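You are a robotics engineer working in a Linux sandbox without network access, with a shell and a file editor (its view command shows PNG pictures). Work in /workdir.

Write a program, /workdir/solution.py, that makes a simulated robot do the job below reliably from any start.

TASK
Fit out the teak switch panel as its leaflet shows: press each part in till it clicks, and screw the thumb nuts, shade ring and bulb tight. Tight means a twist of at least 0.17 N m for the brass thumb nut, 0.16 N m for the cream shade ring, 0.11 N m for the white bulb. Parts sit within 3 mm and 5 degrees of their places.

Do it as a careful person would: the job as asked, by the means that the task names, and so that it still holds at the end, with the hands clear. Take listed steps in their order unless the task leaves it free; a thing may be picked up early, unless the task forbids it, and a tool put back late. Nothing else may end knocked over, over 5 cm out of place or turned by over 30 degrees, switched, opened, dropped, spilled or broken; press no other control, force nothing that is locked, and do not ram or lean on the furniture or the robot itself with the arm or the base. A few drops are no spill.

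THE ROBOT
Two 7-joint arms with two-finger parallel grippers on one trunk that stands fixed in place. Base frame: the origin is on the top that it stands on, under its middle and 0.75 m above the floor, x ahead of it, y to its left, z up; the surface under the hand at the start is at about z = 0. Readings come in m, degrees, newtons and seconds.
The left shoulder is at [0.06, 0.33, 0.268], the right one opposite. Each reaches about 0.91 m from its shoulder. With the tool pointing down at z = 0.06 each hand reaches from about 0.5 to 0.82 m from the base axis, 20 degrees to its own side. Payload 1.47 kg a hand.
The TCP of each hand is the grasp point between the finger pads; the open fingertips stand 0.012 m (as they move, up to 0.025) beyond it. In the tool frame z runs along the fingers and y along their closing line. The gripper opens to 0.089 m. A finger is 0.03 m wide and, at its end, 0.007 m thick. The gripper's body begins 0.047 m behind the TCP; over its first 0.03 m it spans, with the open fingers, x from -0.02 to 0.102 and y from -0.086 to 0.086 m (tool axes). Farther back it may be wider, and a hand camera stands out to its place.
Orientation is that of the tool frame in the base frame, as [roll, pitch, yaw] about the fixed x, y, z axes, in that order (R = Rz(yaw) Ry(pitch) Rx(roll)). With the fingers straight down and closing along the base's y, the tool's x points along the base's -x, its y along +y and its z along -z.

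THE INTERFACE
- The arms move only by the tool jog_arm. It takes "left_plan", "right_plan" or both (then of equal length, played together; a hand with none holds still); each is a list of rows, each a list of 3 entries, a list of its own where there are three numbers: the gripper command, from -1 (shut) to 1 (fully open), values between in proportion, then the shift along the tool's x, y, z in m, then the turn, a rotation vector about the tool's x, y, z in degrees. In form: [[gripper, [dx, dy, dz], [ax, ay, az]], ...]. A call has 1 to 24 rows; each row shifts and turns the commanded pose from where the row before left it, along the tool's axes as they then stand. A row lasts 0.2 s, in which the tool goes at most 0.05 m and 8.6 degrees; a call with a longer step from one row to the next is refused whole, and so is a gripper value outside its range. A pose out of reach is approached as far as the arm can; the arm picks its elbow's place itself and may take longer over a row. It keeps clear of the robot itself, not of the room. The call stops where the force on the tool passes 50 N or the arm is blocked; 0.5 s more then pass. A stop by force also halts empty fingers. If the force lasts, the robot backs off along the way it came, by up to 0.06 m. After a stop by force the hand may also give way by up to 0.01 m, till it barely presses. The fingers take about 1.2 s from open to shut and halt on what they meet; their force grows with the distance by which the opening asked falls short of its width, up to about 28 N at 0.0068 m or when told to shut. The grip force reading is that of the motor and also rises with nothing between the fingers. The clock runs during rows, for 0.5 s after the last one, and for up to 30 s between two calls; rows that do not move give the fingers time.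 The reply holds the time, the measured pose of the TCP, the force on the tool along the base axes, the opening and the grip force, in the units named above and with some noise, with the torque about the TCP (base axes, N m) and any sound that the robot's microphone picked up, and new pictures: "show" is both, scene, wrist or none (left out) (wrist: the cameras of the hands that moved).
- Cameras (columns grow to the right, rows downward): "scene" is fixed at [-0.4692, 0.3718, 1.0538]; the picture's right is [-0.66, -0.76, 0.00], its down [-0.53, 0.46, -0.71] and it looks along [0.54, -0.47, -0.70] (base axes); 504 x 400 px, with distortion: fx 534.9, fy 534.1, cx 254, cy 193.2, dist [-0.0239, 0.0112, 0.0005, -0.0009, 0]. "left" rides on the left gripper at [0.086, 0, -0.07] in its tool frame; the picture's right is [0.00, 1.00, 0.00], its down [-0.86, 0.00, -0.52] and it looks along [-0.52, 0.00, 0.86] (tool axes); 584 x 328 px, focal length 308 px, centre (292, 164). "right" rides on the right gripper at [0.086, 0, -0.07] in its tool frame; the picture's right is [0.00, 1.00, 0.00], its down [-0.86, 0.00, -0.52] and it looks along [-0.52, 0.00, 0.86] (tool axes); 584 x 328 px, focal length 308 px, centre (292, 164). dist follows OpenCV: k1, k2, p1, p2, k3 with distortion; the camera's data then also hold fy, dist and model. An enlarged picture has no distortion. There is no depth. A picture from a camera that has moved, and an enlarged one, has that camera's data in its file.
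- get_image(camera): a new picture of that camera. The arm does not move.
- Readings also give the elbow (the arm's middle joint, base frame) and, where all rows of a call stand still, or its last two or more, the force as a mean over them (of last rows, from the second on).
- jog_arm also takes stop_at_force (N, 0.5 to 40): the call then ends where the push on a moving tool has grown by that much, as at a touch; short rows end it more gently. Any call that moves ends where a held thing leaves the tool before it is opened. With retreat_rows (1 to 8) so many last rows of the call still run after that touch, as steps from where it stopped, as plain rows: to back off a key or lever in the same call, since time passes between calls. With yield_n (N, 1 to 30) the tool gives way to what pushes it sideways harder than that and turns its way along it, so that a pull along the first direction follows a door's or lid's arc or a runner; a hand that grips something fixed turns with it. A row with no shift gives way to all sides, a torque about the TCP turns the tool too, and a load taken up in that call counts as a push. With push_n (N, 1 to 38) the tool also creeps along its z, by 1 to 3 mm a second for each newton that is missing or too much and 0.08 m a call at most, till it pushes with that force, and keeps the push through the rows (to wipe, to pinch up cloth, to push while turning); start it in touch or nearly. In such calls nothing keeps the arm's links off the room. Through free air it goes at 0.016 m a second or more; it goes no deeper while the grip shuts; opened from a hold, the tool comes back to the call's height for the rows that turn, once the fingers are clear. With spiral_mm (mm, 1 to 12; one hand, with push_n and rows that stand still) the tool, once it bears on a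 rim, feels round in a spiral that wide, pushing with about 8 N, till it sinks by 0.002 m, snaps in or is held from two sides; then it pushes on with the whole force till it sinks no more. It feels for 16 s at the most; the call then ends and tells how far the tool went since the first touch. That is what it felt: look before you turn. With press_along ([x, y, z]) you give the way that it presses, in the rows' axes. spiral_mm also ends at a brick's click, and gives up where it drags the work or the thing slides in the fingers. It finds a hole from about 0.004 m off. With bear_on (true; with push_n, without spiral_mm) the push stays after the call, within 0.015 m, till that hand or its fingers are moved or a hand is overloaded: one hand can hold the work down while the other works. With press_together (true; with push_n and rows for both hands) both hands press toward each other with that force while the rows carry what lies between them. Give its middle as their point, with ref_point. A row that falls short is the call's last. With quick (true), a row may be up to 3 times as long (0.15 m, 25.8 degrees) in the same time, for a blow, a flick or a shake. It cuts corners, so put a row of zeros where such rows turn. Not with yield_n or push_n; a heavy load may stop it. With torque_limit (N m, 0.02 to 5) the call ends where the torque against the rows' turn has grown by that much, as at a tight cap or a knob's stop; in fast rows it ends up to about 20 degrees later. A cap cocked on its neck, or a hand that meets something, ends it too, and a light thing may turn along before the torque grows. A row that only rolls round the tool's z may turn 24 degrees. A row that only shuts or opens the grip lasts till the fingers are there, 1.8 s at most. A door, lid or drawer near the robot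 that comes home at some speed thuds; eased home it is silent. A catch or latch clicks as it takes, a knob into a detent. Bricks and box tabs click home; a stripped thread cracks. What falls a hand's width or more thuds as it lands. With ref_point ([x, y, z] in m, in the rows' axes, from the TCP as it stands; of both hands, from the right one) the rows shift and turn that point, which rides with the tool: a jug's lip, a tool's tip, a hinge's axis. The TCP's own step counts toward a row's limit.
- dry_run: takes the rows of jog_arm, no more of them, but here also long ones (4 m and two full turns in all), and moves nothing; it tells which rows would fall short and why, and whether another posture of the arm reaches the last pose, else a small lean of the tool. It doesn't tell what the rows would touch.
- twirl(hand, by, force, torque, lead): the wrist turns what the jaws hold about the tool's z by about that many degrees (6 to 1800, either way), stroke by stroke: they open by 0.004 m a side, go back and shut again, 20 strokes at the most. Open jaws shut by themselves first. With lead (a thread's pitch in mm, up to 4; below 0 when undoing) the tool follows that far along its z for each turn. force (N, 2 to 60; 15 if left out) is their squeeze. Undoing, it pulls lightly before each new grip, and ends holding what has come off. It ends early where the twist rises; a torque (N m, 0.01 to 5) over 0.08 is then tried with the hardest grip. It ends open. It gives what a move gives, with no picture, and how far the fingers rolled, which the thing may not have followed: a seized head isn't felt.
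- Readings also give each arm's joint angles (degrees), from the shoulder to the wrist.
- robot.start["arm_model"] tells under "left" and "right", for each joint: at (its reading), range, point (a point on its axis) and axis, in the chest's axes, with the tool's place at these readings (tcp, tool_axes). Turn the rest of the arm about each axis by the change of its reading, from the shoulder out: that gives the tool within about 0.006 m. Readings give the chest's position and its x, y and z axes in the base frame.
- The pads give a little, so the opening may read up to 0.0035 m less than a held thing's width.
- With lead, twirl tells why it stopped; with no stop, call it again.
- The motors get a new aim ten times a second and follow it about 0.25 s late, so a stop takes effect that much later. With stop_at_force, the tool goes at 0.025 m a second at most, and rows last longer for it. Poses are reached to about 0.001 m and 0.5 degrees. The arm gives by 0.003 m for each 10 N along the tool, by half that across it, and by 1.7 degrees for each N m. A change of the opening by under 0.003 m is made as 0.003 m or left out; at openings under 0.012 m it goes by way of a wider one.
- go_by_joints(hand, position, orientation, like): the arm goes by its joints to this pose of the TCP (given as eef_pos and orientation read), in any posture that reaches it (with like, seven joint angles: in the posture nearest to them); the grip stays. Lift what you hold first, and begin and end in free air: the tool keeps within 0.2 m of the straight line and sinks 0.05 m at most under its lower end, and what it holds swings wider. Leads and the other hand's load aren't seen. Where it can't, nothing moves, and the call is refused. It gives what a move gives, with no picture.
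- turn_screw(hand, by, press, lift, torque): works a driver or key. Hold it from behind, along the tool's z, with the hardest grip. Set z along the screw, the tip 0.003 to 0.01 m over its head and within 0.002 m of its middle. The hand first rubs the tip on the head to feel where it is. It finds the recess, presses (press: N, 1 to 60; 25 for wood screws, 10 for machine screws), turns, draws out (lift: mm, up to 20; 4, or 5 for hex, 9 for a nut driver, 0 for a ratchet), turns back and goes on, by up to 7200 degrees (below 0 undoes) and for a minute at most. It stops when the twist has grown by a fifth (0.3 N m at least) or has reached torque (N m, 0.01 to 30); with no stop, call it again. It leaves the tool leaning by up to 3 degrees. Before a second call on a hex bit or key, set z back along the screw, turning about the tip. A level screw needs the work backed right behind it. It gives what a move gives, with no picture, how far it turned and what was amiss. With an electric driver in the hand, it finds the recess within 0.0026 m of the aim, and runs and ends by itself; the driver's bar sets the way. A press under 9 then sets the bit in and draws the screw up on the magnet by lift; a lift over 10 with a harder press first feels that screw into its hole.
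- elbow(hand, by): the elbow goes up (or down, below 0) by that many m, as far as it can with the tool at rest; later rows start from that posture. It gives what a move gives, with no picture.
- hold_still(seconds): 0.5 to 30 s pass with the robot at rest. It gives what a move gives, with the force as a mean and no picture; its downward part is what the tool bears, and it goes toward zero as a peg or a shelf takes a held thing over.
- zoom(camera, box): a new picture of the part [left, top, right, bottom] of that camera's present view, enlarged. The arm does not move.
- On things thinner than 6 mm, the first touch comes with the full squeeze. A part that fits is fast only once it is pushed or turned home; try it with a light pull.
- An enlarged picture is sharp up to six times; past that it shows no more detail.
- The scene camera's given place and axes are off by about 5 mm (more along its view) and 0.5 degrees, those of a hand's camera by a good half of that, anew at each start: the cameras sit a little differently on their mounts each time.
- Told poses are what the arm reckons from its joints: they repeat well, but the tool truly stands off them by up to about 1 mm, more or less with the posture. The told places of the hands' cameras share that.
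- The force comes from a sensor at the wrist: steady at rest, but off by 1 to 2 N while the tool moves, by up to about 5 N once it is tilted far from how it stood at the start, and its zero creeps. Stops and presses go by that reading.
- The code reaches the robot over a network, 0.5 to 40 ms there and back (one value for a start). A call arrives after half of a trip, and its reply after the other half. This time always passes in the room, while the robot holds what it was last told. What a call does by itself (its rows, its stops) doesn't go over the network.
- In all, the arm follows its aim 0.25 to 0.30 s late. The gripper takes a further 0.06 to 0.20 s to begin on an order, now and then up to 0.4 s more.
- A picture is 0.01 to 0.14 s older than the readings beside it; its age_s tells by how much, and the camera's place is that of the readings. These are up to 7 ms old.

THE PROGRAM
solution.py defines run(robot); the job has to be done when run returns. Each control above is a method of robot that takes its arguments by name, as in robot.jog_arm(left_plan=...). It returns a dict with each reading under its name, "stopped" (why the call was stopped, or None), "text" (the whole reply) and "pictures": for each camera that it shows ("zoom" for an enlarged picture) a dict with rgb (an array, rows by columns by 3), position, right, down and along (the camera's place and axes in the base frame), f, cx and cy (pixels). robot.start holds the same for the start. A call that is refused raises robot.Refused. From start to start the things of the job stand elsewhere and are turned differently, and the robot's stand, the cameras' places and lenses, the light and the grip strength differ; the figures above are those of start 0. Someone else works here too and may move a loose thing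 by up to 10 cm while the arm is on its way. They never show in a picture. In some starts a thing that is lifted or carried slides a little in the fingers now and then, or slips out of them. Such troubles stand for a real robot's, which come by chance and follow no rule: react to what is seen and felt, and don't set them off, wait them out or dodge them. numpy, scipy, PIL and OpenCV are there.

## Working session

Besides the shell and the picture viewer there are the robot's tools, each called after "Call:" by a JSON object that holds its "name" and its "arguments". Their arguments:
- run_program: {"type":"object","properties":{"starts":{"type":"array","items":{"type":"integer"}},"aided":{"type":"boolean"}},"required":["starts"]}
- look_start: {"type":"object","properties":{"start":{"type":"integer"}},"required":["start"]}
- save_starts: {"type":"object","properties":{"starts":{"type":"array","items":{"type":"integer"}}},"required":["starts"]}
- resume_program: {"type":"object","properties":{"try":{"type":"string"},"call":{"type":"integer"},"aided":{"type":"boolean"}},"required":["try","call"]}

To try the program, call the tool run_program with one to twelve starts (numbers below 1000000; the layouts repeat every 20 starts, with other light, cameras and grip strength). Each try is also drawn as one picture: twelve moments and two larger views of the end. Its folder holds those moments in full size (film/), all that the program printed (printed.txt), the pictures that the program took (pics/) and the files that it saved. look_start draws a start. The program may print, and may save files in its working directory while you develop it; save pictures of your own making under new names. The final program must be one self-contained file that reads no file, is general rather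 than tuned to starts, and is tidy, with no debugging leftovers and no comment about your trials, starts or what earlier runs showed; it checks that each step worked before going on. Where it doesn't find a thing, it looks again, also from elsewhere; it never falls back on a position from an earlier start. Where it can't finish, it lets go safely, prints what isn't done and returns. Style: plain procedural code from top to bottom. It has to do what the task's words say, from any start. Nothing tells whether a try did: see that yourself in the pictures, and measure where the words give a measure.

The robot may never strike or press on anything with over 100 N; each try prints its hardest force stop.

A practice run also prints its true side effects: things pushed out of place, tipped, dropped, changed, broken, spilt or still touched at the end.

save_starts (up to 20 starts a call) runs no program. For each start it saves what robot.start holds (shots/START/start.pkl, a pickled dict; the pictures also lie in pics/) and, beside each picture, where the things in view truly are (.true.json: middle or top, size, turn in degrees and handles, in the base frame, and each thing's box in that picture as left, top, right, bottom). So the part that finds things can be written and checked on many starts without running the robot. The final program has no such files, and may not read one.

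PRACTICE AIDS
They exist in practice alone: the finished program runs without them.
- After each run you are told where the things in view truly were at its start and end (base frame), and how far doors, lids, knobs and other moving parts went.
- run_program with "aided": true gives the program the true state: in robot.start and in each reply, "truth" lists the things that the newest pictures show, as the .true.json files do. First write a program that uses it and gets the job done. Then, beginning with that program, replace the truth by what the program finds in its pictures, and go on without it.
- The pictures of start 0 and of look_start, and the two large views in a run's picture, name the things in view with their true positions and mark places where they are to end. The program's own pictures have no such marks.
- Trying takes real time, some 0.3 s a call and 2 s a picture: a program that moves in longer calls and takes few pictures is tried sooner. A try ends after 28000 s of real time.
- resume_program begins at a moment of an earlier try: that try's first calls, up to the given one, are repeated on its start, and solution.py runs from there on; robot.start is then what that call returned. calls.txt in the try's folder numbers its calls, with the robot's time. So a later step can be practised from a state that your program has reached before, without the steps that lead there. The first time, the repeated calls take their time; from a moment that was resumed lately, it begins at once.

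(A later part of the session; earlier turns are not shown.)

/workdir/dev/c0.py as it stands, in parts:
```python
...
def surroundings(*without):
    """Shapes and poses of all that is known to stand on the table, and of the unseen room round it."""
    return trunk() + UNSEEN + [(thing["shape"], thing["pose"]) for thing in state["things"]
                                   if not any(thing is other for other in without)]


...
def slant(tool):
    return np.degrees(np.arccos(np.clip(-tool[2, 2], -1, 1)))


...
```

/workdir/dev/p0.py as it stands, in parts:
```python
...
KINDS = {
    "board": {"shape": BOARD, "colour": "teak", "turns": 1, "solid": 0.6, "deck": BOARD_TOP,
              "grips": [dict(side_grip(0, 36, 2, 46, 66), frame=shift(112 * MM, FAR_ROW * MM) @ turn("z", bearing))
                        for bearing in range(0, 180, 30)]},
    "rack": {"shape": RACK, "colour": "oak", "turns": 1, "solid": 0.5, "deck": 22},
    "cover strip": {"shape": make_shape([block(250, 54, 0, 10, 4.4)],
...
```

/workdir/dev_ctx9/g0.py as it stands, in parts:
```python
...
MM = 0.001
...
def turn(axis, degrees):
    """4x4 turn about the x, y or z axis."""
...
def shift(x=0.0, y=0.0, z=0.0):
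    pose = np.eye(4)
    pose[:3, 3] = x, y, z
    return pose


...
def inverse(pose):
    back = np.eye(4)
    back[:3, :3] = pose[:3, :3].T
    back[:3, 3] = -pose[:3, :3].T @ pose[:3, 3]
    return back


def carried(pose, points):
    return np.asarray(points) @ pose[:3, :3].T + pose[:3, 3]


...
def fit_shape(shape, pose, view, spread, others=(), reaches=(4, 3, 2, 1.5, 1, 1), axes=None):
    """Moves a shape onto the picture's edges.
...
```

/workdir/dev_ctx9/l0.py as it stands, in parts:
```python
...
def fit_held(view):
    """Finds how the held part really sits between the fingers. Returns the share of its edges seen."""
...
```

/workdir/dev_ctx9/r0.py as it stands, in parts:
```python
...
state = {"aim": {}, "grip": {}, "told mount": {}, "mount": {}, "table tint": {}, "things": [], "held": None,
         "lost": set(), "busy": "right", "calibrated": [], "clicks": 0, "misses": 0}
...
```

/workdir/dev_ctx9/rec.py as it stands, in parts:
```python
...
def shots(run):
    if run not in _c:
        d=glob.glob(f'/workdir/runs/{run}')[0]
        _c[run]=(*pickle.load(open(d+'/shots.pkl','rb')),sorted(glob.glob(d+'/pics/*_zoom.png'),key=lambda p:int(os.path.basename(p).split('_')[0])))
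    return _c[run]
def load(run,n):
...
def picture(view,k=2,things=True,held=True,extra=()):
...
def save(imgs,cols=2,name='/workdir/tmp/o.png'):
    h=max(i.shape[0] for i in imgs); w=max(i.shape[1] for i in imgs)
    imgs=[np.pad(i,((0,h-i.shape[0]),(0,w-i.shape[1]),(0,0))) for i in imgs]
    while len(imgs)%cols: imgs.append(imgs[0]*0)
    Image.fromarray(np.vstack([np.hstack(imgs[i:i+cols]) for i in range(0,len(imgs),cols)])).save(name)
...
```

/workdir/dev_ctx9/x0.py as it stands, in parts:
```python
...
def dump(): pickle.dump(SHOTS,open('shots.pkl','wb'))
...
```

```bash
cd /workdir/dev; cat rec.py | head -60; cat > t24.py <<'E'
from t20 import *
SH=pickle.load(open('../runs/042_start105/shots.pkl','rb'))[0]
for n in range(108,119):
    s=SH[n]; t=[t for t in s['truth'] if 'charger' in t['name']]; h=s['held']
    print(n,[(x['centre'],x['tilt'],x['yaw']) for x in t], h and (carried(s['tool']@inverse(h['hold']),KINDS['charger']['shape']['middle']), round(180-slant(s['tool']@inverse(h['hold'])),1)))
E
OMP_NUM_THREADS=1 python3 t24.py
```

```text
import pickle,glob,sys,os
import numpy as np
from PIL import Image
np.set_printoptions(precision=3,suppress=True,linewidth=200,legacy='1.25')
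import g1
import j0
from j0 import *
def verbose():
    import l0,d0,c0,r0
    for m in (j0,l0,d0,c0,r0): m.log=print
def unbrief(t):
    t=dict(t)
    t['shape']=KINDS[t['kind']]['shape'] if t['kind'] in KINDS else make_shape([t['shape']])
    t['guesses']=[t]
    return t
_c={}
def shots(run):
    if run not in _c:
        d=glob.glob(f'/workdir/runs/{run}')[0]
        _c[run]=(*pickle.load(open(d+'/shots.pkl','rb')),sorted(glob.glob(d+'/pics/*_zoom.png'),key=lambda p:int(os.path.basename(p).split('_')[0])))
    return _c[run]
def load(run,n):
    S,ex,files=shots(run); sh=S[n]
    state.update({k:v for k,v in ex.items()})
    state['mount']=dict(sh['mount']); state['table tint']=dict(sh['tint']); state['lost']=set(sh.get('lost',[]))
    state['things']=[unbrief(t) for t in sh['things']]
    state['held']=sh['held'] and dict(sh['held'],thing=unbrief(sh['held']['thing']))
    state['busy']=sh['hand']
    pic=dict(sh,rgb=np.array(Image.open(files[n]).convert('RGB')))
    return make_view(pic,sh['hand'],sh['tool'],sh['gap'])
def draw(img,view,shape,pose,colour,k,others=()):
    p,d=seen_edges(shape,pose,view,others,spacing=3)
    for u,v in pixels_of(view,carried(pose,p)): cv2.circle(img,(int((u+.5)*k),int((v+.5)*k)),1,colour,-1)
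def picture(view,k=2,things=True,held=True,extra=()):
    img=cv2.resize(view['rgb'],None,fx=k,fy=k,interpolation=cv2.INTER_CUBIC)
    hid=list(view['robot'])
    h=state['held']
    if h: hid.append((h['thing']['shape'],view['tool']@inverse(h['hold'])))
    if things:
        for t in state['things']: draw(img,view,t['shape'],t['pose'],(0,255,255) if 'seat' in t else (255,255,0),k,hid+[(o['shape'],o['pose']) for o in state['things'] if o is not t and o['kind'] in KINDS])
    if h and held: draw(img,view,h['thing']['shape'],view['tool']@inverse(h['hold']),(255,0,255),k,view['robot'])
    for sh,po,c in extra: draw(img,view,sh,po,c,k,view['robot'])
    return img
def save(imgs,cols=2,name='/workdir/tmp/o.png'):
    h=max(i.shape[0] for i in imgs); w=max(i.shape[1] for i in imgs)
    imgs=[np.pad(i,((0,h-i.shape[0]),(0,w-i.shape[1]),(0,0))) for i in imgs]
    while len(imgs)%cols: imgs.append(imgs[0]*0)
    Image.fromarray(np.vstack([np.hstack(imgs[i:i+cols]) for i in range(0,len(imgs),cols)])).save(name)
if __name__=='__main__':
    mode,run=sys.argv[1:3]; verbose(); out=[]
    for n in map(int,sys.argv[3:]):
        v=load(run,n)
        k=v['rgb'].shape[1]/584
        if 'f' in mode:
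            if state['held']: fit_held(v)
            fit_board(v,(8,6,5,4,3,2,1.5,1))
        z=2/k if 'c' in mode else 1.1/k
        img=picture(v,z,things='r' not in mode,held='r' not in mode)
        if 'c' in mode: img=img[220:656,334:834]
        out.append(img)
108 [([0.28, -0.682, 0.011], 90, 70.0)] None
109 [([0.303, -0.312, 0.107], 4, -89.0)] (array([ 0.313, -0.312,  0.106]), 0.2)
110 [([0.302, -0.312, 0.084], 4, -89.0)] (array([ 0.313, -0.311,  0.082]), 0.3)
111 [([0.299, -0.313, 0.082], 11, -89.0)] (array([ 0.312, -0.312,  0.082]), 0.1)
112 [([0.301, -0.313, 0.083], 10, -89.0)] (array([ 0.313, -0.312,  0.083]), 0.1)
113 [([0.298, -0.313, 0.107], 2, -90.0)] (array([ 0.313, -0.312,  0.105]), 0.2)
114 [([0.303, -0.312, 0.083], 15, -90.0)] (array([ 0.313, -0.312,  0.083]), 0.1)
115 [([0.309, -0.312, 0.075], 43, -90.0)] (array([ 0.314, -0.312,  0.082]), 0.2)
116 [([0.308, -0.31, 0.062], 60, -90.0)] (array([ 0.31 , -0.309,  0.067]), 0.2)
117 [([0.288, -0.31, 0.058], 120, -90.0)] None
118 [([0.279, -0.312, 0.059], 67, -90.0)] None
```

```bash
cd /workdir/dev; OMP_NUM_THREADS=1 python3 rec.py cf 042_start105 109 110 113 114 | cut -c1-150; OMP_NUM_THREADS=1 python3 - <<'E'
from rec import *
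out=[]
for n in (109,110,114):
    v=load('042_start105',n); k=v['rgb'].shape[1]/584
    out.append(picture(v,2/k,things=False,held=False)[150:656,334:834])
for n in (109,110,114):
    v=load('042_start105',n); k=v['rgb'].shape[1]/584
    out.append(picture(v,2/k,things=False,held=True)[150:656,334:834])
save(out,3)
E
```

```text
HELD charger [ 1.62 -0.46 -0.04] [ 0.  -0.1  0. ] 0.52 1
BOARD [0.1  0.09 0.13] 0.8
HELD charger [ 2.34 -0.01 -0.87] [ -0.  -14.5  -0. ] 0.61 31
BOARD [ 0.15  0.39 -0.17] 0.8
HELD charger [-4.03  0.21  3.57] [  0.  -12.7   0. ] 0.67 31
BOARD [ 0.07  0.16 -0.02] 0.83
HELD charger [-3.44 -0.01 -3.3 ] [ -0.  -27.4   0. ] 0.89 31
BOARD [ 0.22 -0.07 -0.05] 0.75
```

View /workdir/tmp/o.png

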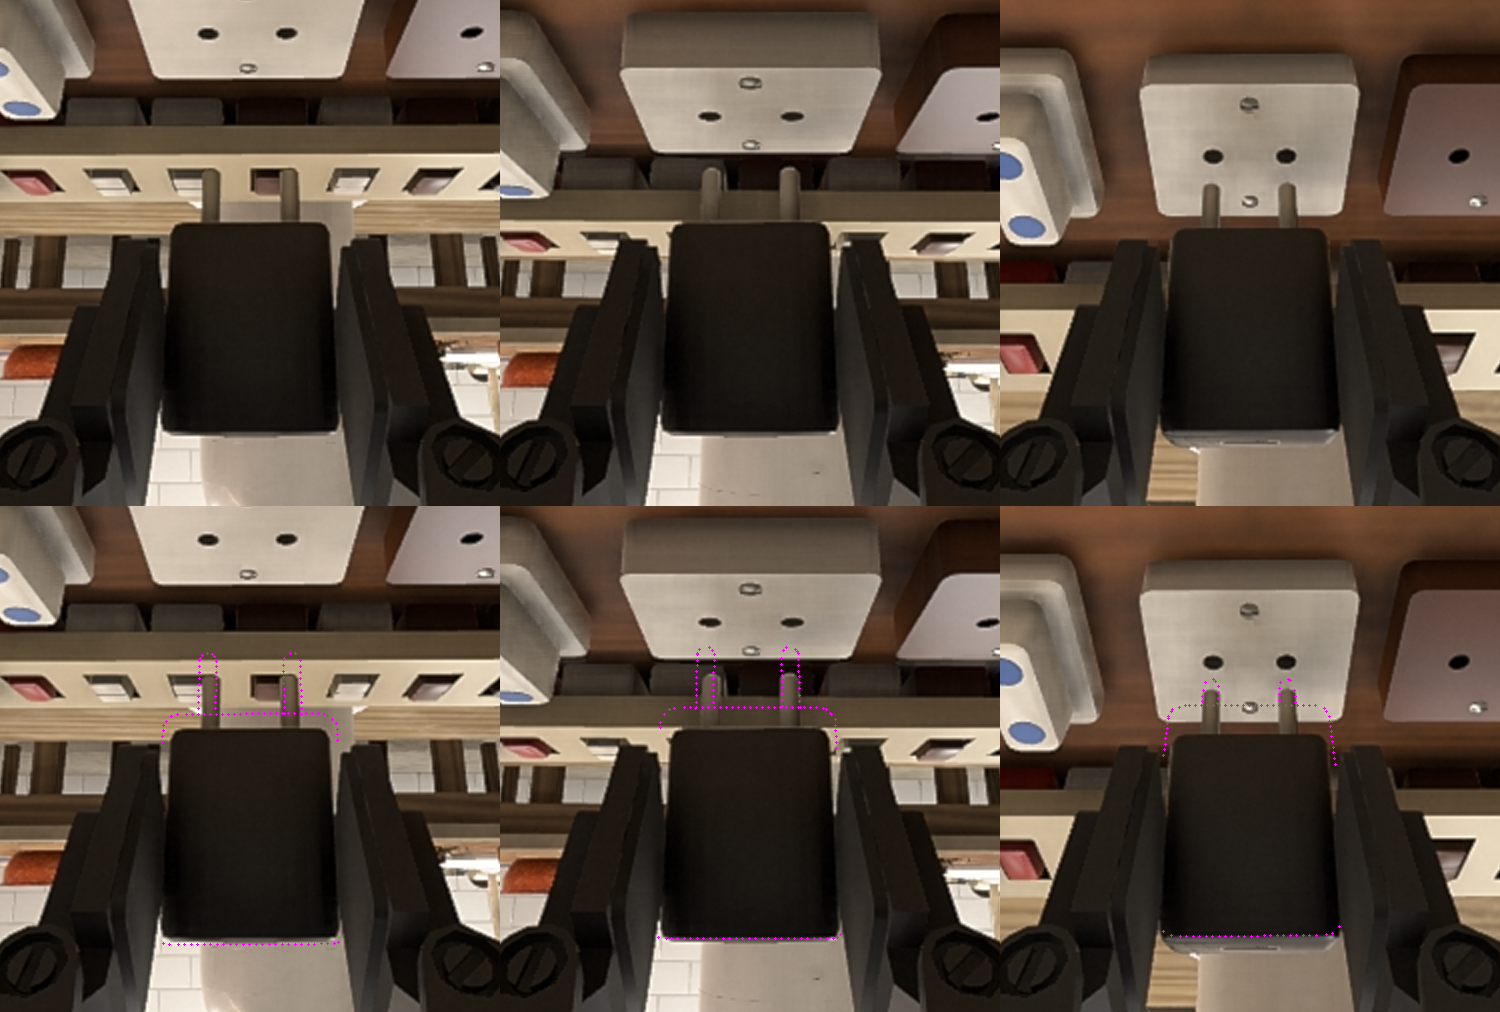

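```bash
cd /workdir/dev; cat v0.py | sed -n 95,184p; cat > t26.py <<'E'
from rec import *
import time,l0
l0.log=lambda *a:None
TR={'red module':'red ind','white module':'white switch','brown module':'brown switch','bell module':'bell','thumb nut':'thumb nut','fuse carrier':'fuse','white socket':'white socket','brown socket':'brown socket','shade ring':'shade ring','regulator':'regulator module','bulb':'bulb','knob':'knob','charger':'charger','night light':'night light','cover strip':'cover strip'}
def cases(pat):
    for d in sorted(glob.glob('/workdir/runs/'+pat)):
        run=os.path.basename(d); S=shots(run)[0]
        for n,s in enumerate(S):
            if s['held'] and s['truth']:
                k=s['held']['thing']['kind']; c=carried(s['tool']@inverse(s['held']['hold']),KINDS[k]['shape']['middle'])
                T=[t for t in s['truth'] if TR[k] in t['name'] and np.linalg.norm(t['centre']-c)<0.03]
                if T: yield run,n,k,min(T,key=lambda t:np.linalg.norm(t['centre']-c)),c
if __name__=='__main__':
    out=[]
    for run,n,k,t,c in cases(sys.argv[1]):
        v=load(run,n); t0=time.time(); share=fit_held(v); p=v['tool']@inverse(state['held']['hold'])
        e=(carried(p,KINDS[k]['shape']['middle'])-t['centre'])*1000; tilt=180-slant(p)
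        out.append((run,n,k,share,np.linalg.norm(e),tilt-t['tilt'],np.linalg.norm(c-t['centre'])*1000,time.time()-t0))
    pickle.dump(out,open(sys.argv[2],'wb'))
E
(OMP_NUM_THREADS=1 python3 t26.py '042*' ../tmp/h0a.pkl &  OMP_NUM_THREADS=1 python3 t26.py '0[34][61]_*' ../tmp/h0b.pkl; wait); cat > t27.py <<'E'
import pickle,sys,numpy as np
o=sum((pickle.load(open(f'../tmp/{sys.argv[1]}{x}.pkl','rb')) for x in 'ab'),[])
print(len(o),'time',sum(r[7] for r in o))
for k in sorted({r[2] for r in o}):
    A=np.array([r[3:7] for r in o if r[2]==k],float); print(f'{k:14}',len(A),'share',np.percentile(A[:,0],[2,10,50]).round(2),'err',np.percentile(A[:,1],[50,90,100]).round(1),'tilt',np.percentile(abs(A[:,2]),[50,90,100]).round(1))
for r in o:
    if r[4]>3.2 or (abs(r[5])>4 and r[2]!='bulb') or r[6]>4.5: print(r[:3],np.round(r[3:7],2))
E
python3 t27.py h0
```

```text
    sight = carried(inverse(pose), eye) - (start + end) / 2
    distance = np.linalg.norm(sight, axis=1)
    faces_left, faces_right = np.sum(sight * left, 1) > 0, np.sum(sight * right, 1) > 0
    shown = (faces_left != faces_right) | (shape["sharp"] & faces_left)
    start, run, sight, distance = start[shown], (end - start)[shown], sight[shown], distance[shown]
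    length = np.linalg.norm(np.cross(run, sight), axis=1) * view["f"] / distance ** 2
    ends = np.cumsum(length)
    at = np.arange(spacing / 2, length.sum(), spacing)
    edge = np.searchsorted(ends, at)
    points = start[edge] + run[edge] * (1 - (ends[edge] - at) / length[edge])[:, None]
    world = carried(pose, points)
    keep = in_picture(view, pixels_of(view, world))
    for other, other_pose in [(shape, pose), *others]:
        if keep.any():
            keep[keep] = ~hidden_by(other, other_pose, eye, world[keep], other.get("halo", -0.15 * MM))
    return points[keep], (run / np.linalg.norm(run, axis=1)[:, None])[edge][keep]


def edge_pixels(view, pose, points, directions):
    """Where edge points lie in the picture, and the unit vectors across the edges there."""
    pixels = pixels_of(view, carried(pose, points))
    along = pixels_of(view, carried(pose, points + directions * 1e-4)) - pixels
    along /= np.linalg.norm(along, axis=1)[:, None] + 1e-12
    return pixels, np.stack([-along[:, 1], along[:, 0]], 1)


def nearest_edges(view, pixels, across, reach):
    """For each point, how far across the nearest clear edge lies (px) and how clear it is (0 to 1)."""
    half = int(np.ceil(2 * reach)) + 3
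    steps = np.arange(-half, half + 1.0)
    along = np.stack([across[:, 1], -across[:, 0]], 1)
    lines = pixels[:, None] + across[:, None] * steps[None, :, None]
    profile = sum(cv2.remap(view["tones"], (lines + along[:, None] * side).astype(np.float32), None,
                            cv2.INTER_LINEAR, borderMode=cv2.BORDER_REPLICATE) for side in (-1.5, 0, 1.5)) / 3
    slope = np.linalg.norm(profile[:, 2:] - profile[:, :-2], axis=2) / 2
    before, here, after = slope[:, :-2], slope[:, 1:-1], slope[:, 2:]
    offsets = steps[2:-2] + np.clip((before - after) / (2 * (before - 2 * here + after) - 1e-6), -0.5, 0.5)
    clear = np.where((here > before) & (here >= after), here ** 2 / (here ** 2 + 6.0 ** 2), 0)
    best = np.argmax(clear * np.exp(-0.5 * (offsets / reach) ** 2), 1)
    rows = np.arange(len(pixels))
    return offsets[rows, best], clear[rows, best]


def fit_edges(sights, arrange, count, reaches):
    """Finds the count amounts (1 is a likely size) for which arrange(amounts) lays all edges on those in the pictures.

    A sight is a shape, a view and what may hide it; arrange gives for each its pose as seen from the view's camera.
    Returns the amounts, the share of the edges that the pictures show, and the number of edge points.
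    """
    amounts = np.zeros(count)
    for number, reach in enumerate(reaches):
        poses = arrange(amounts)
        if number % 2 == 0:
            edges = [seen_edges(shape, pose, view, others) for (shape, view, others), pose in zip(sights, poses)]
        nudged = [arrange(amounts + 1e-3 * unit) for unit in np.eye(count)]
        rows = []
        for k, ((_, view, _), (points, directions)) in enumerate(zip(sights, edges)):
            if len(points) > 3:
                pixels, across = edge_pixels(view, poses[k], points, directions)
                rates = [np.sum((pixels_of(view, carried(moved[k], points)) - pixels) * across, 1) * 1e3 for moved in nudged]
                rows.append(np.stack([*nearest_edges(view, pixels, across, reach), *rates], 1))
        if not rows:
            return amounts, 0.0, 0
        rows = np.vstack(rows)
        offsets, clear, rates = rows[:, 0], rows[:, 1], rows[:, 2:]
        change = np.zeros(count)
        for _ in range(3):
            weights = 0.5 * clear / (1 + ((offsets - rates @ change) / (0.6 * reach)) ** 2) ** 2 / reach ** 2
            change = np.linalg.solve(rates.T @ (rates * weights[:, None]) + np.eye(count),
                                     rates.T @ (weights * offsets) - amounts)
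        amounts = amounts + change
    return amounts, np.mean(clear * np.exp(-0.5 * (offsets / 1.5) ** 2)), len(rows)


def free_pose(shape, pose, spread, axes=np.eye(4)):
    """A function from amounts to poses. spread is how far the pose may be off in three shifts (mm) and three turns
    (degrees), about the shape's middle and along the axes; there is an amount for each that isn't 0."""
    steps = np.diag(np.array(spread) * np.repeat([MM, np.pi / 180], 3))[np.array(spread) > 0]
    frame = shift(*carried(pose, shape["middle"]))
    frame[:3, :3] = axes[:3, :3]
    inside = inverse(frame) @ pose
    return lambda amounts: frame @ step_pose(amounts @ steps) @ inside


def fit_shape(shape, pose, views, spread, others=(), reaches=(4, 3, 2, 1.5, 1, 1), axes=np.eye(4)):
    """Moves a shape onto the edges in some views. Returns its pose, the share of its edges shown, and their number."""
    posed = free_pose(shape, pose, spread, axes)
    amounts, share, number = fit_edges([(shape, view, [*view["robot"], *others]) for view in views],
                                       lambda amounts: [posed(amounts)] * len(views), np.count_nonzero(spread), reaches)
    return posed(amounts), share, numberTraceback (most recent call last):
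  File "/workdir/dev/t26.py", line 15, in <module>
    for run,n,k,t,c in cases(sys.argv[1]):
                       ~~~~~^^^^^^^^^^^^^
  File "/workdir/dev/t26.py", line 7, in cases
    run=os.path.basename(d); S=shots(run)[0]
                               ~~~~~^^^^^
  File "/workdir/dev/rec.py", line 20, in shots
    _c[run]=(*pickle.load(open(d+'/shots.pkl','rb')),sorted(glob.glob(d+'/pics/*_zoom.png'),key=lambda p:int(os.path.basename(p).split('_')[0])))
                          ~~~~^^^^^^^^^^^^^^^^^^^^^
FileNotFoundError: [Errno 2] No such file or directory: '/workdir/runs/031_start4/shots.pkl'
Traceback (most recent call last):
  File "/workdir/dev/t27.py", line 2, in <module>
    o=sum((pickle.load(open(f'../tmp/{sys.argv[1]}{x}.pkl','rb')) for x in 'ab'),[])
  File "/workdir/dev/t27.py", line 2, in <genexpr>
    o=sum((pickle.load(open(f'../tmp/{sys.argv[1]}{x}.pkl','rb')) for x in 'ab'),[])
                       ~~~~^^^^^^^^^^^^^^^^^^^^^^^^^^^^^^^^^^^^^
FileNotFoundError: [Errno 2] No such file or directory: '../tmp/h0b.pkl'
```

```bash
cd /workdir/dev; (OMP_NUM_THREADS=1 python3 t26.py '036_*' ../tmp/h0b.pkl &  OMP_NUM_THREADS=1 python3 t26.py '041_*' ../tmp/h0c.pkl; wait); sed -i "s/in 'ab'/in 'abc'/" t27.py; python3 t27.py h0
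```

```text
817 time 29.99359130859375
bell module    60 share [0.58 0.62 0.72] err [1.5 2.2 2.7] tilt [0.7 1.8 2.2]
brown module   110 share [0.48 0.55 0.65] err [0.9 1.6 2.4] tilt [0.5 1.2 2.7]
brown socket   41 share [0.59 0.61 0.67] err [0.7 1.2 1.5] tilt [0.3 0.5 0.9]
charger        62 share [0.49 0.57 0.8 ] err [ 2.   8.4 13.8] tilt [ 0.6 10.1 57.8]
cover strip    72 share [0.79 0.82 0.88] err [0.8 1.5 1.9] tilt [0.3 0.6 0.9]
fuse carrier   81 share [0.68 0.7  0.76] err [0.8 1.6 3. ] tilt [0.6 0.9 1.9]
night light    8 share [0.53 0.57 0.72] err [1.6 3.4 5.6] tilt [0.5 1.6 3. ]
red module     57 share [0.58 0.6  0.65] err [1.5 2.1 3.1] tilt [0.6 1.2 3.9]
regulator      6 share [0.6  0.61 0.64] err [1.  1.2 1.2] tilt [0.2 0.5 0.5]
thumb nut      105 share [0.62 0.68 0.74] err [1.1 2.6 3.7] tilt [0.5 0.9 1.6]
white module   174 share [0.46 0.58 0.66] err [0.8 1.3 2.2] tilt [0.5 0.9 1.9]
white socket   41 share [0.58 0.69 0.82] err [1.2 1.8 3.7] tilt [0.3 0.7 1.3]
('042_start105', 109, 'charger') [ 0.52 11.42 -3.78  9.99]
('042_start105', 110, 'charger') [ 0.61 13.83 10.35 11.37]
('042_start105', 111, 'charger') [  0.57  11.69 -10.12  13.45]
('042_start105', 112, 'charger') [ 0.54 12.85 -9.73 12.09]
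('042_start105', 113, 'charger') [ 0.67  9.93 10.89 14.77]
('042_start105', 114, 'charger') [ 0.89  8.31 12.33  9.92]
('042_start105', 115, 'charger') [  0.87   8.39 -42.75   8.36]
('042_start105', 116, 'charger') [  0.59   5.85 -57.81   4.88]
('042_start105', 123, 'charger') [ 0.75 10.95 25.05 13.95]
('042_start107', 41, 'white module') [ 0.85  1.59 -0.86  4.51]
('042_start107', 70, 'thumb nut') [ 0.88  3.67 -0.69  2.44]
('036_start110', 54, 'charger') [0.43 7.9  2.17 9.33]
('036_start117', 115, 'charger') [ 0.81  3.21 -0.92  2.02]
('036_start13', 82, 'thumb nut') [0.89 3.29 0.21 1.95]
('036_start14', 45, 'brown module') [0.78 1.18 0.26 5.7 ]
('036_start14', 79, 'fuse carrier') [0.7  0.76 1.02 7.54]
('036_start14', 84, 'white socket') [0.59 3.66 1.26 4.1 ]
('036_start14', 131, 'charger') [ 0.78  4.33 -0.65  4.35]
('036_start14', 132, 'charger') [0.66 3.64 0.68 3.63]
('041_start104', 69, 'thumb nut') [0.89 3.7  0.42 2.73]
('041_start104', 115, 'charger') [ 0.75  3.81 -2.78  2.07]
('041_start104', 124, 'night light') [0.74 5.64 0.21 4.5 ]
('041_start110', 57, 'charger') [ 0.49  6.93 -0.11  8.43]
('041_start16', 68, 'thumb nut') [ 0.54  3.6  -0.23  3.61]
('041_start16', 69, 'thumb nut') [0.54 3.72 0.5  3.72]
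```

```bash
cd /workdir/dev; cat > t28.py <<'E'
from t26 import *
for run,n,k,t,c in list(cases('042_start105'))+list(cases('036_start110'))+list(cases('041_start110')):
    if k!='charger' or n in (111,112,116) or ('110' in run and n>60): continue
    view=load(run,n); held=state['held']; shape=held['thing']['shape']; R=[]
    for along,deeper,pitch in itertools.product((0,-5,5,-10,10),(0,5,10,-5),(0,-14,14,-28,28)):
        slid = view["tool"] @ shift(along * MM, 0, deeper * MM + 0.01) @ turn("y", pitch) @ shift(z=-0.01)
        p,sh,cnt=fit_shape(shape, slid @ inverse(held["hold"]), [view], (3,0.7,1.5,0,2.5,0), surroundings()[3:], (6, 5, 4, 3, 2, 1.5, 1, 1), view["tool"])
        R.append((round(sh,2),cnt,round(np.linalg.norm(carried(p,shape['middle'])-t['centre'])*1000,1),round(180-slant(p)-t['tilt']),(along,deeper,pitch)))
    R.sort(reverse=True); print(run,n,R[:5]); print('      best true',sorted([r for r in R if r[2]<3.5 and abs(r[3])<5],reverse=True)[:2])
E
OMP_NUM_THREADS=1 python3 t28.py
```

```text
042_start105 109 [(0.9, 88, 1.8, -3, (-5, 5, 0)), (0.9, 85, 1.9, -3, (-10, 5, 0)), (0.89, 91, 3.2, -4, (-10, 10, 0)), (0.78, 84, 5.7, 9, (-5, 10, -14)), (0.77, 85, 6.2, 9, (-10, 10, -14))]
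      best true [(0.9, 88, 1.8, -3, (-5, 5, 0)), (0.9, 85, 1.9, -3, (-10, 5, 0))]
042_start105 110 [(0.87, 90, 3.3, -4, (-10, 10, 0)), (0.85, 86, 2.1, -3, (-10, 5, 0)), (0.72, 105, 2.2, 9, (-10, 10, 14)), (0.7, 67, 14.5, 24, (10, 0, -28)), (0.69, 85, 6.7, 9, (-10, 10, -14))]
      best true [(0.87, 90, 3.3, -4, (-10, 10, 0)), (0.85, 86, 2.1, -3, (-10, 5, 0))]
042_start105 113 [(0.77, 62, 4.3, 27, (-5, 10, -28)), (0.77, 60, 15.7, 25, (10, 0, -28)), (0.74, 58, 2.4, 26, (-5, 5, -28)), (0.7, 62, 3.2, 24, (0, 10, -28)), (0.68, 59, 4.8, 28, (0, 5, -28))]
      best true []
042_start105 114 [(0.89, 52, 9.3, 13, (10, 0, -28)), (0.89, 51, 8.3, 12, (5, 0, -28)), (0.79, 63, 3.2, 2, (-5, 5, -14)), (0.78, 72, 3.5, -15, (-10, 5, 0)), (0.77, 63, 3.8, -3, (0, 5, -14))]
      best true [(0.79, 63, 3.2, 2, (-5, 5, -14)), (0.72, 57, 3.0, 0, (-5, 0, -14))]
042_start105 115 [(0.87, 51, 8.4, -43, (0, 0, 0)), (0.85, 52, 9.3, -42, (5, 0, 0)), (0.85, 52, 3.4, -39, (-5, 5, 0)), (0.82, 62, 1.6, -27, (-10, 5, 14)), (0.79, 55, 5.2, -31, (-5, 0, 14))]
      best true []
042_start105 123 [(0.75, 76, 3.2, 11, (10, -5, 14)), (0.75, 65, 11.0, 25, (0, 0, 0)), (0.74, 63, 10.6, 25, (5, 0, 0)), (0.73, 64, 12.0, 9, (0, 0, 14)), (0.71, 73, 7.3, -3, (5, -5, 28))]
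      best true []
042_start105 126 [(0.87, 72, 0.5, 0, (0, 0, 0)), (0.87, 68, 0.8, 0, (-5, 0, 0)), (0.84, 67, 10.3, 27, (5, -5, -28)), (0.8, 62, 6.1, 2, (-5, 5, 0)), (0.74, 65, 4.6, 12, (0, 5, -14))]
      best true [(0.87, 72, 0.5, 0, (0, 0, 0)), (0.87, 68, 0.8, 0, (-5, 0, 0))]
042_start105 127 [(0.76, 68, 10.0, 27, (5, -5, -28)), (0.74, 69, 1.2, 0, (-5, 0, 0)), (0.73, 70, 0.8, 0, (0, 0, 0)), (0.65, 57, 6.7, 2, (-5, 5, 0)), (0.62, 55, 11.9, 13, (-5, 10, 14))]
      best true [(0.74, 69, 1.2, 0, (-5, 0, 0)), (0.73, 70, 0.8, 0, (0, 0, 0))]
036_start110 54 [(0.48, 120, 2.3, 1, (-5, -5, 14)), (0.48, 120, 1.6, 2, (0, -5, 14)), (0.44, 121, 3.8, 16, (-5, 0, 28)), (0.43, 103, 7.9, 2, (-5, 0, 14)), (0.41, 111, 4.3, -12, (0, -5, 0))]
      best true [(0.48, 120, 2.3, 1, (-5, -5, 14)), (0.48, 120, 1.6, 2, (0, -5, 14))]
041_start110 57 [(0.49, 105, 6.9, 0, (-5, 0, 14)), (0.47, 122, 1.1, 1, (0, -5, 14)), (0.47, 109, 2.1, 1, (-5, -5, 14)), (0.44, 97, 11.3, 2, (-5, 5, 14)), (0.43, 96, 12.2, 2, (-10, 5, 14))]
      best true [(0.47, 122, 1.1, 1, (0, -5, 14)), (0.47, 109, 2.1, 1, (-5, -5, 14))]
```

```bash
cd /workdir/runs; for d in 036_* 041_* 042_*; do awk -v d=$d '/^=====/{p=$2 $3} /push_n.: 1[29]/{for(i=1;i<=NF;i++) if($i=="q") {q4=$(i+4); q3=$(i+3)}; if(q4>=177 && p!=last){print d,p,$3,"q3",q3,"q4",q4; last=p}}' $d/log.txt; done; grep -c "out of reach" 04[12]_*/log.txt | tr '\n' ' '
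```

```text
036_start11 ('brownmodule', r q3 -2 q4 178
036_start11 ('bellmodule', r q3 -2 q4 178
036_start14 ('regulator',(134, r q3 -1 q4 179
036_start15 ('brownsocket', r q3 -0 q4 178
036_start15 ('nightlight', r q3 -2 q4 177
036_start19 ('bellmodule', r q3 -3 q4 177
041_start11 ('bellmodule', r q3 -2 q4 178
041_start110 ('knob',(134, r q3 11 q4 180
041_start112 ('regulator',(134, r q3 2 q4 178
041_start118 ('regulator',(134, r q3 4 q4 180
041_start16 ('regulator',(134, r q3 -3 q4 180
041_start19 ('brownmodule', r q3 11 q4 181
041_start19 ('bellmodule', r q3 -4 q4 177
042_start102 ('regulator',(134, r q3 5 q4 180
042_start103 ('whitemodule', r q3 -2 q4 180
042_start105 ('bellmodule', r q3 -9 q4 178
042_start105 ('charger',(-38, r q3 -14 q4 181
042_start107 ('regulator',(134, r q3 19 q4 181
042_start111 ('brownmodule', r q3 -12 q4 178
042_start111 ('bellmodule', r q3 -1 q4 178
041_start104/log.txt:0 041_start11/log.txt:1 041_start110/log.txt:0 041_start112/log.txt:0 041_start118/log.txt:0 041_start13/log.txt:0 041_start16/log.txt:0 041_start19/log.txt:4 042_start101/log.txt:0 042_start102/log.txt:0 042_start103/log.txt:0 042_start105/log.txt:5 042_start106/log.txt:0 042_start107/log.txt:5 042_start108/log.txt:0 042_start109/log.txt:0 042_start111/log.txt:0 042_start113/log.txt:0 
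```

```bash
cd /workdir/runs; for d in 041_start19 042_start107; do n=$(grep -n "out of reach" $d/log.txt | head -1 | cut -d: -f1); sed -n "$((n-4)),$((n+26))p" $d/log.txt | grep -vE '^(SHOT|SETTLE)' | cut -c1-190; echo; done; for s in 101 107 108 102 113 109 111; do echo "--- $s"; grep -E "^(=====|SETBACK|DRAG|AWAY|SLIDE|PLAN|TRAVEL|JOINTS REF|SPIRAL|FOOT|TOP)" 042_start$s/log.txt | awk '/^=====/{h=$0; n=0; next} {if($1=="PLAN" && $0 ~ /seat True/) next; if(h){print h; h=""} print "   " $0}' | cut -c1-130; done
```

```text
LINE [-0.28  -0.174  0.094] 0.63
  t366 jog r 230.3 -377.8 72.4 | 179.9 -12.5 90.3 F 0.4 -0.2 -2.4 T -0.07 0.01 0.01 g 0.046 27.2 q -35 -46 11 180 24 54 -134 {'stop_at_force': 7.0} STOP 
  t368 jog r 230.5 -377.8 66.5 | 179.9 -12.5 90.1 F -2.6 0.8 12.3 T -0.06 0.11 -0.02 g 0.046 27.8 q -35 -45 11 181 24 52 -134 {'push_n': 12, 'yield_n': 1}  
LOW [ 0.08  -0.426  4.806]
  t369 jog r 230.6 -378.0 65.7 | 179.7 -12.6 90.2 F -1.5 2.1 13.4 T -0.01 0.04 -0.02 g 0.046 27.2 q -39 -45 17 180 30 53 -138 {'push_n': 19, 'yield_n': 1}  ["right hand out of reach, approac
  t370 jog r 230.6 -377.9 65.7 | 179.7 -12.4 90.2 F -1.0 0.6 14.3 T -0.08 0.06 -0.01 g 0.046 27.3 q -39 -45 17 181 30 53 -137 {'push_n': 26, 'yield_n': 1}  ["right hand out of reach, approac
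  t371 jog r 230.6 -377.9 64.1 | 179.7 -12.7 90.1 F -1.5 1.8 13.9 T 0.06 0.02 -0.01 g 0.046 28.0 q -40 -45 19 180 31 53 -139 {'push_n': 26, 'yield_n': 1}  ["right hand out of reach, approach
  t371 jog r 230.7 -377.9 63.6 | 179.7 -12.6 90.2 F -2.0 0.5 16.5 T 0.08 0.08 -0.02 g 0.046 27.9 q -41 -45 20 180 32 53 -139 {'push_n': 33, 'yield_n': 1}  ["right hand out of reach, approach
PRESSED [ 0.28  -0.526  1.906] 0
  t372 jog r 230.7 -377.9 63.6 | 179.7 -12.6 90.2 F -1.8 0.6 16.4 T 0.05 0.10 -0.01 g 0.046 27.3 q -41 -45 20 180 32 53 -139   
HELD brown module [ 1.44 -0.11 -0.85] [-0.  2.  0.] 0.64 1
FOOT [ 1.594 -0.398  3.06 ] 2.183597750192024
  t374 jog r 230.7 -377.8 63.8 | 179.7 -12.6 90.2 F 0.3 0.4 0.2 T -0.06 0.02 0.01 g 0.054 0.1 q -41 -45 20 180 32 53 -139   
  t375 jog r 228.3 -376.8 117.5 | -179.8 -12.6 89.9 F 0.2 0.2 0.0 T -0.03 -0.01 0.00 g 0.054 0.0 q -42 -57 16 176 25 70 -135   
  t376 jog r 228.2 -376.7 117.4 | -179.8 -12.7 89.9 F 0.1 0.4 0.0 T -0.04 -0.02 0.00 g 0.054 0.1 q -42 -57 16 176 25 70 -135   
  t377 jog r 230.6 -377.5 123.6 | 179.6 -12.5 90.0 F 0.3 0.5 0.0 T -0.08 0.01 0.00 g 0.054 0.1 q -43 -58 16 175 26 71 -136   
  t378 jog r 230.5 -377.5 123.4 | 179.6 -12.5 90.0 F 0.1 0.5 0.0 T -0.07 -0.01 -0.01 g 0.054 0.0 q -43 -58 16 175 26 71 -136   
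BOARD [ 0.15 -0.14 -0.04] 0.76
SEEN brown module [(2.5, 0.68), (2.9, 0.68), (3.4, 0.69), (8.8, 0.37)]
  t380 jog r 230.5 -377.5 123.4 | 179.6 -12.5 90.0 F 0.3 0.4 -0.1 T -0.05 0.01 0.00 g 0.0 23.0 q -43 -58 16 175 26 71 -136   
  t381 jog r 230.9 -378.0 150.4 | 179.6 -12.5 90.0 F -0.2 0.5 0.0 T -0.06 -0.06 -0.01 g 0.0 22.7 q -44 -60 14 171 23 77 -135   
  t386 go_ r 249.1 -378.6 150.2 | 160.1 0.1 -89.9 F -0.3 -0.4 -0.1 T 0.08 -0.04 -0.04 g 0.0 23.0 q -12 -34 1 159 -3 75 80   
  t387 jog r 249.0 -378.8 139.2 | 160.0 0.1 -89.9 F -0.5 -0.2 -0.2 T 0.04 -0.05 -0.02 g 0.0 23.0 q -12 -32 1 160 -3 72 80   
  t391 jog r 232.6 -378.6 84.8 | 160.0 0.1 -89.9 F -0.4 -0.2 0.2 T 0.04 -0.07 -0.03 g 0.0 22.4 q -12 -28 1 168 -4 60 81 {'stop_at_force': 4} STOP ['heard: snap']
TOP 0.5870138982060208 1
  t392 jog r 231.7 -378.3 145.0 | 160.1 0.1 -89.9 F -0.3 -0.3 0.0 T 0.06 -0.04 -0.03 g 0.0 22.1 q -12 -38 1 162 -3 75 80   
  t394 jog r 231.8 -378.3 145.0 | 160.1 0.1 -89.9 F -0.5 -0.4 0.1 T 0.07 -0.07 -0.03 g 0.0888 0.1 q -12 -38 1 162 -3 75 80   
  t395 jog r 231.8 -378.3 145.0 | 160.1 0.1 -89.9 F -0.4 -0.2 -0.1 T 0.05 -0.05 -0.03 g 0.0888 0.0 q -12 -38 1 162 -3 75 80   

HELD regulator [-0.3   0.13  0.08] [ 0.  1. -0.] 0.57 1
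BOARD [-0.73  0.21  0.13] 0.7
LINE [-0.237 -0.067  0.404] 1.06
  t1697 jog r 232.2 -380.5 63.6 | -179.8 -11.0 88.6 F -1.2 1.2 5.3 T -0.02 0.06 -0.01 g 0.046 26.9 q -37 -44 17 181 28 51 -134 {'stop_at_force': 7.0}  
  t1698 jog r 232.2 -380.6 63.4 | -179.8 -11.1 88.6 F -2.4 3.0 10.6 T 0.09 0.05 -0.03 g 0.046 27.1 q -39 -44 19 181 30 51 -135 {'push_n': 12, 'yield_n': 1}  ["right hand out of reach, approa
LOW [ 0.837 -0.733  0.696]
  t1698 jog r 232.2 -380.6 63.4 | -179.8 -11.1 88.6 F -2.4 3.0 10.5 T 0.07 0.05 -0.04 g 0.046 27.3 q -39 -44 19 181 30 51 -135 {'push_n': 19, 'yield_n': 1}  ["right hand out of reach, approa
  t1699 jog r 232.2 -380.6 63.4 | -179.8 -11.1 88.6 F -2.4 3.0 10.6 T 0.07 0.04 -0.04 g 0.046 27.4 q -39 -44 19 181 30 51 -135 {'push_n': 26, 'yield_n': 1}  ["right hand out of reach, approa
  t1700 jog r 232.2 -380.7 63.4 | -179.8 -11.1 88.6 F -2.4 3.1 10.6 T 0.07 0.03 -0.04 g 0.046 27.0 q -39 -44 19 181 30 51 -135 {'push_n': 26, 'yield_n': 1}  ["right hand out of reach, approa
  t1701 jog r 232.2 -380.7 63.4 | -179.8 -11.1 88.6 F -2.4 3.0 10.5 T 0.08 0.04 -0.04 g 0.046 27.8 q -39 -44 19 181 30 51 -135 {'push_n': 33, 'yield_n': 1}  ["right hand out of reach, approa
PRESSED [ 0.837 -0.833  0.696] 0
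  t1702 jog r 232.2 -380.7 63.4 | -179.8 -11.1 88.6 F -2.4 3.0 10.6 T 0.07 0.04 -0.04 g 0.046 27.2 q -39 -44 19 181 30 51 -135   
HELD regulator [ 0.07  0.   -0.13] [-0.  -0.2  0. ] 0.51 1
FOOT [-0.705 -0.698  0.837] 0.19667975451420475
  t1704 jog r 232.1 -380.7 63.8 | -179.8 -11.2 88.6 F 0.2 0.6 -0.1 T -0.10 0.03 0.01 g 0.0539 0.0 q -39 -45 18 181 30 52 -135   
  t1705 jog r 230.8 -380.1 119.2 | -179.9 -11.1 88.6 F 0.4 0.2 -0.4 T -0.04 0.07 0.00 g 0.0539 0.1 q -41 -57 15 176 23 69 -132   
  t1706 jog r 230.7 -380.1 119.1 | -179.8 -11.2 88.6 F 0.4 0.3 -0.5 T -0.05 0.06 0.00 g 0.0539 0.0 q -41 -57 15 176 23 69 -132   
  t1707 jog r 232.3 -380.3 123.4 | -179.9 -11.1 88.6 F 0.3 0.4 -0.1 T -0.09 0.03 0.00 g 0.0539 0.0 q -41 -57 15 175 24 70 -132   
  t1708 jog r 232.1 -380.3 123.2 | -179.9 -11.1 88.6 F 0.2 0.3 -0.2 T -0.07 0.03 0.00 g 0.0539 0.1 q -41 -57 15 175 24 70 -132   
BOARD [ 0.4  -0.2  -0.12] 0.65
SEEN regulator [(0.9, 0.81), (1.1, 0.81), (1.4, 0.81), (12.8, 0.35)]
  t1710 jog r 232.6 -380.7 123.2 | 180.0 -10.6 88.6 F 0.5 0.5 -0.3 T -0.08 0.09 0.00 g 0.0 15.6 q -41 -58 16 175 24 69 -132   
  t1712 jog r 232.2 -380.8 150.5 | 180.0 -10.6 88.6 F 0.2 0.5 0.0 T -0.09 0.02 0.00 g 0.0 15.8 q -42 -60 14 172 21 75 -131   
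  t1713 go_ r 247.7 -388.6 149.8 | -159.9 0.0 59.9 F 0.6 0.6 0.1 T -0.11 0.07 0.05 g 0.0 15.3 q -18 -33 -3 158 2 74 -81   
  t1714 jog r 248.0 -388.0 136.9 | -159.9 0.0 60.0 F 0.6 0.8 0.1 T -0.12 0.09 0.05 g 0.0 15.7 q -18 -32 -3 160 2 72 -81   
  t1719 jog r 233.5 -379.9 82.5 | -159.9 0.0 60.0 F 0.1 0.8 1.5 T -0.09 0.08 0.04 g 0.0 15.6 q -17 -27 -3 167 2 60 -81 {'stop_at_force': 4} STOP 
  t1721 jog r 233.7 -380.1 81.1 | -159.5 0.2 60.0 F -0.4 0.8 21.4 T -0.07 0.21 0.06 g 0.0 14.8 q -17 -26 -3 167 2 60 -81 {'push_n': 20, 'yield_n': 1}  ['heard: snap']
TOP -1.1129861017939724 1

--- 101
===== ('brown module', (-30, -45, 15)) 282 77
   SETBACK brown module the part isn't seen between the fingers
   SETBACK brown module the fingers didn't get the brown module
===== ('white module', (-1, -45, 15)) 386 89
   SETBACK white module the arm was stopped on its way
===== ('shade ring', (112, 38, 44.2)) 1374 116
   PLAN shade ring left seat False c2.4 w54 o70 s22/22 a0 [ 0.173 -0.312  0.008] [0.357 0.244 0.   ]
===== ('knob', (134, -45, 45.5)) 1729 128
   FOOT [-7.256 13.362 -1.388] 27.258448940398623
   TOP 0.31669225259020606 1
===== ('charger', (-38, 38, 29.5)) 1794 132
   PLAN charger right seat False c10.2 w36 o52 s12/12 a0 [ 0.514 -0.314  0.011] [0.363 0.253 0.011]
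--- 107
===== ('white module', (-1, -45, 15)) 302 87
   SETBACK white module the arm was stopped on its way
   PLAN white module left seat False c3.3 w46 o62 s0/0 a0 [ 0.386 -0.144  0.012] [0.46  0.188 0.012]
   SETBACK white module the part has slid too far to be set down there
   PLAN white module right seat False c7.2 w46 o62 s40/50 a0 [0.449 0.194 0.012] [0.408 0.16  0.   ]
===== ('cover strip', (-30, -45, 46)) 566 111
   DRAG cover strip left [-0.021  0.021  0.   ] 0 True
===== ('thumb nut', (83, -45, 56)) 969 158
   SPIRAL [-3.407  0.76   3.361]
===== ('fuse carrier', (-135, 38, 15)) 1285 160
   SETBACK fuse carrier the fingers didn't get the fuse carrier
   PLAN fuse carrier left seat False c5.0 w16 o37 s12/12 a15 [0.584 0.015 0.022] [0.303 0.061 0.   ]
===== ('regulator', (134, -45, 15)) 1667 183
   FOOT [-0.705 -0.698  0.837] 0.19667975451420475
   TOP -1.1129861017939724 1
===== ('charger', (-38, 38, 29.5)) 1898 190
   PLAN charger right seat False c8.6 w36 o52 s0/0 a0 [ 0.423 -0.415  0.011] [0.273 0.061 0.011]
   SPIRAL [-2.866  1.402  3.666]
--- 108
===== ('brown module', (28, -45, 15)) 360 74
   SETBACK brown module the part isn't seen between the fingers
===== ('cover strip', (-30, -45, 46)) 603 129
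   AWAY night light right seat False c8.5 w26 o42 s35/55 a0 [ 0.412 -0.161  0.041] [0.484 0.319 0.018]
   DRAG cover strip right [-0.012 -0.043  0.   ] 0 True
===== ('white socket', (-38, 38, 15.5)) 1440 238
   SETBACK white socket the arm was stopped on its way
===== ('brown socket', (26, 38, 15.5)) 1519 241
   PLAN brown socket right seat False c4.1 w46 o62 s22/22 a0 [ 0.087 -0.437  0.015] [0.402 0.211 0.   ]
===== ('shade ring', (112, 38, 44.2)) 1611 246
   PLAN shade ring right seat False c3.3 w54 o70 s22/22 a0 [ 0.169 -0.341  0.008] [0.402 0.211 0.   ]
===== ('regulator', (134, -45, 15)) 1772 250
   SETBACK regulator the regulator didn't come up
===== ('bulb', (112, 38, 46)) 1860 253
   TRAVEL no descent
   PLAN bulb left seat False c0.8 w46 o62 s12/12 a0 [ 0.054 -0.199  0.039] [0.402 0.211 0.   ]
===== ('night light', (26, 38, 29.5)) 2134 266
   JOINTS REFUSED it found no way there; nothing moved
   TRAVEL no descent
--- 102
===== ('regulator', (134, -45, 15)) 1396 96
   PLAN regulator right seat False c8.2 w46 o57 s22/22 a0 [ 0.047 -0.432  0.021] [0.282 0.04  0.   ]
===== ('knob', (134, -45, 45.5)) 1601 103
   SETBACK knob the fingers met something at the knob
===== ('charger', (-38, 38, 29.5)) 1652 106
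   SPIRAL [-2.108  1.775  3.728]
--- 113
===== ('cover strip', (-30, -45, 46)) 465 88
   DRAG cover strip left [-0.012  0.043  0.   ] 0 True
===== ('thumb nut', (-143, -45, 56)) 551 164
   DRAG thumb nut right [0.1 0.  0. ] 30 False
===== ('thumb nut', (83, -45, 56)) 938 190
   PLAN thumb nut left seat False c0.9 w24 o40 s12/12 a0 [ 0.17  -0.268  0.009] [0.261 0.046 0.   ]
--- 109
===== ('red module', (-117, -45, 15)) 69 28
   PLAN red module right seat False c7.3 w24 o40 s22/22 a0 [ 0.012 -0.25   0.022] [ 0.42  -0.278  0.   ]
===== ('white module', (-88, -45, 15)) 178 36
   SETBACK white module the fingers didn't get the white module
===== ('thumb nut', (-143, -45, 56)) 492 64
   SLIDE right [ 0.015 -0.006 -0.   ] 0
===== ('charger', (-38, 38, 29.5)) 1608 89
   JOINTS REFUSED it found no way there; nothing moved
   JOINTS REFUSED it found no way there; nothing moved
--- 111
   TRAVEL no swing
===== ('thumb nut', (83, -45, 56)) 810 62
   SLIDE right [ 0.014 -0.01  -0.   ] 0
===== ('charger', (-38, 38, 29.5)) 1653 82
   PLAN charger right seat False c8.4 w36 o52 s0/0 a0 [ 0.517 -0.655  0.011] [ 0.198 -0.02   0.011]
```

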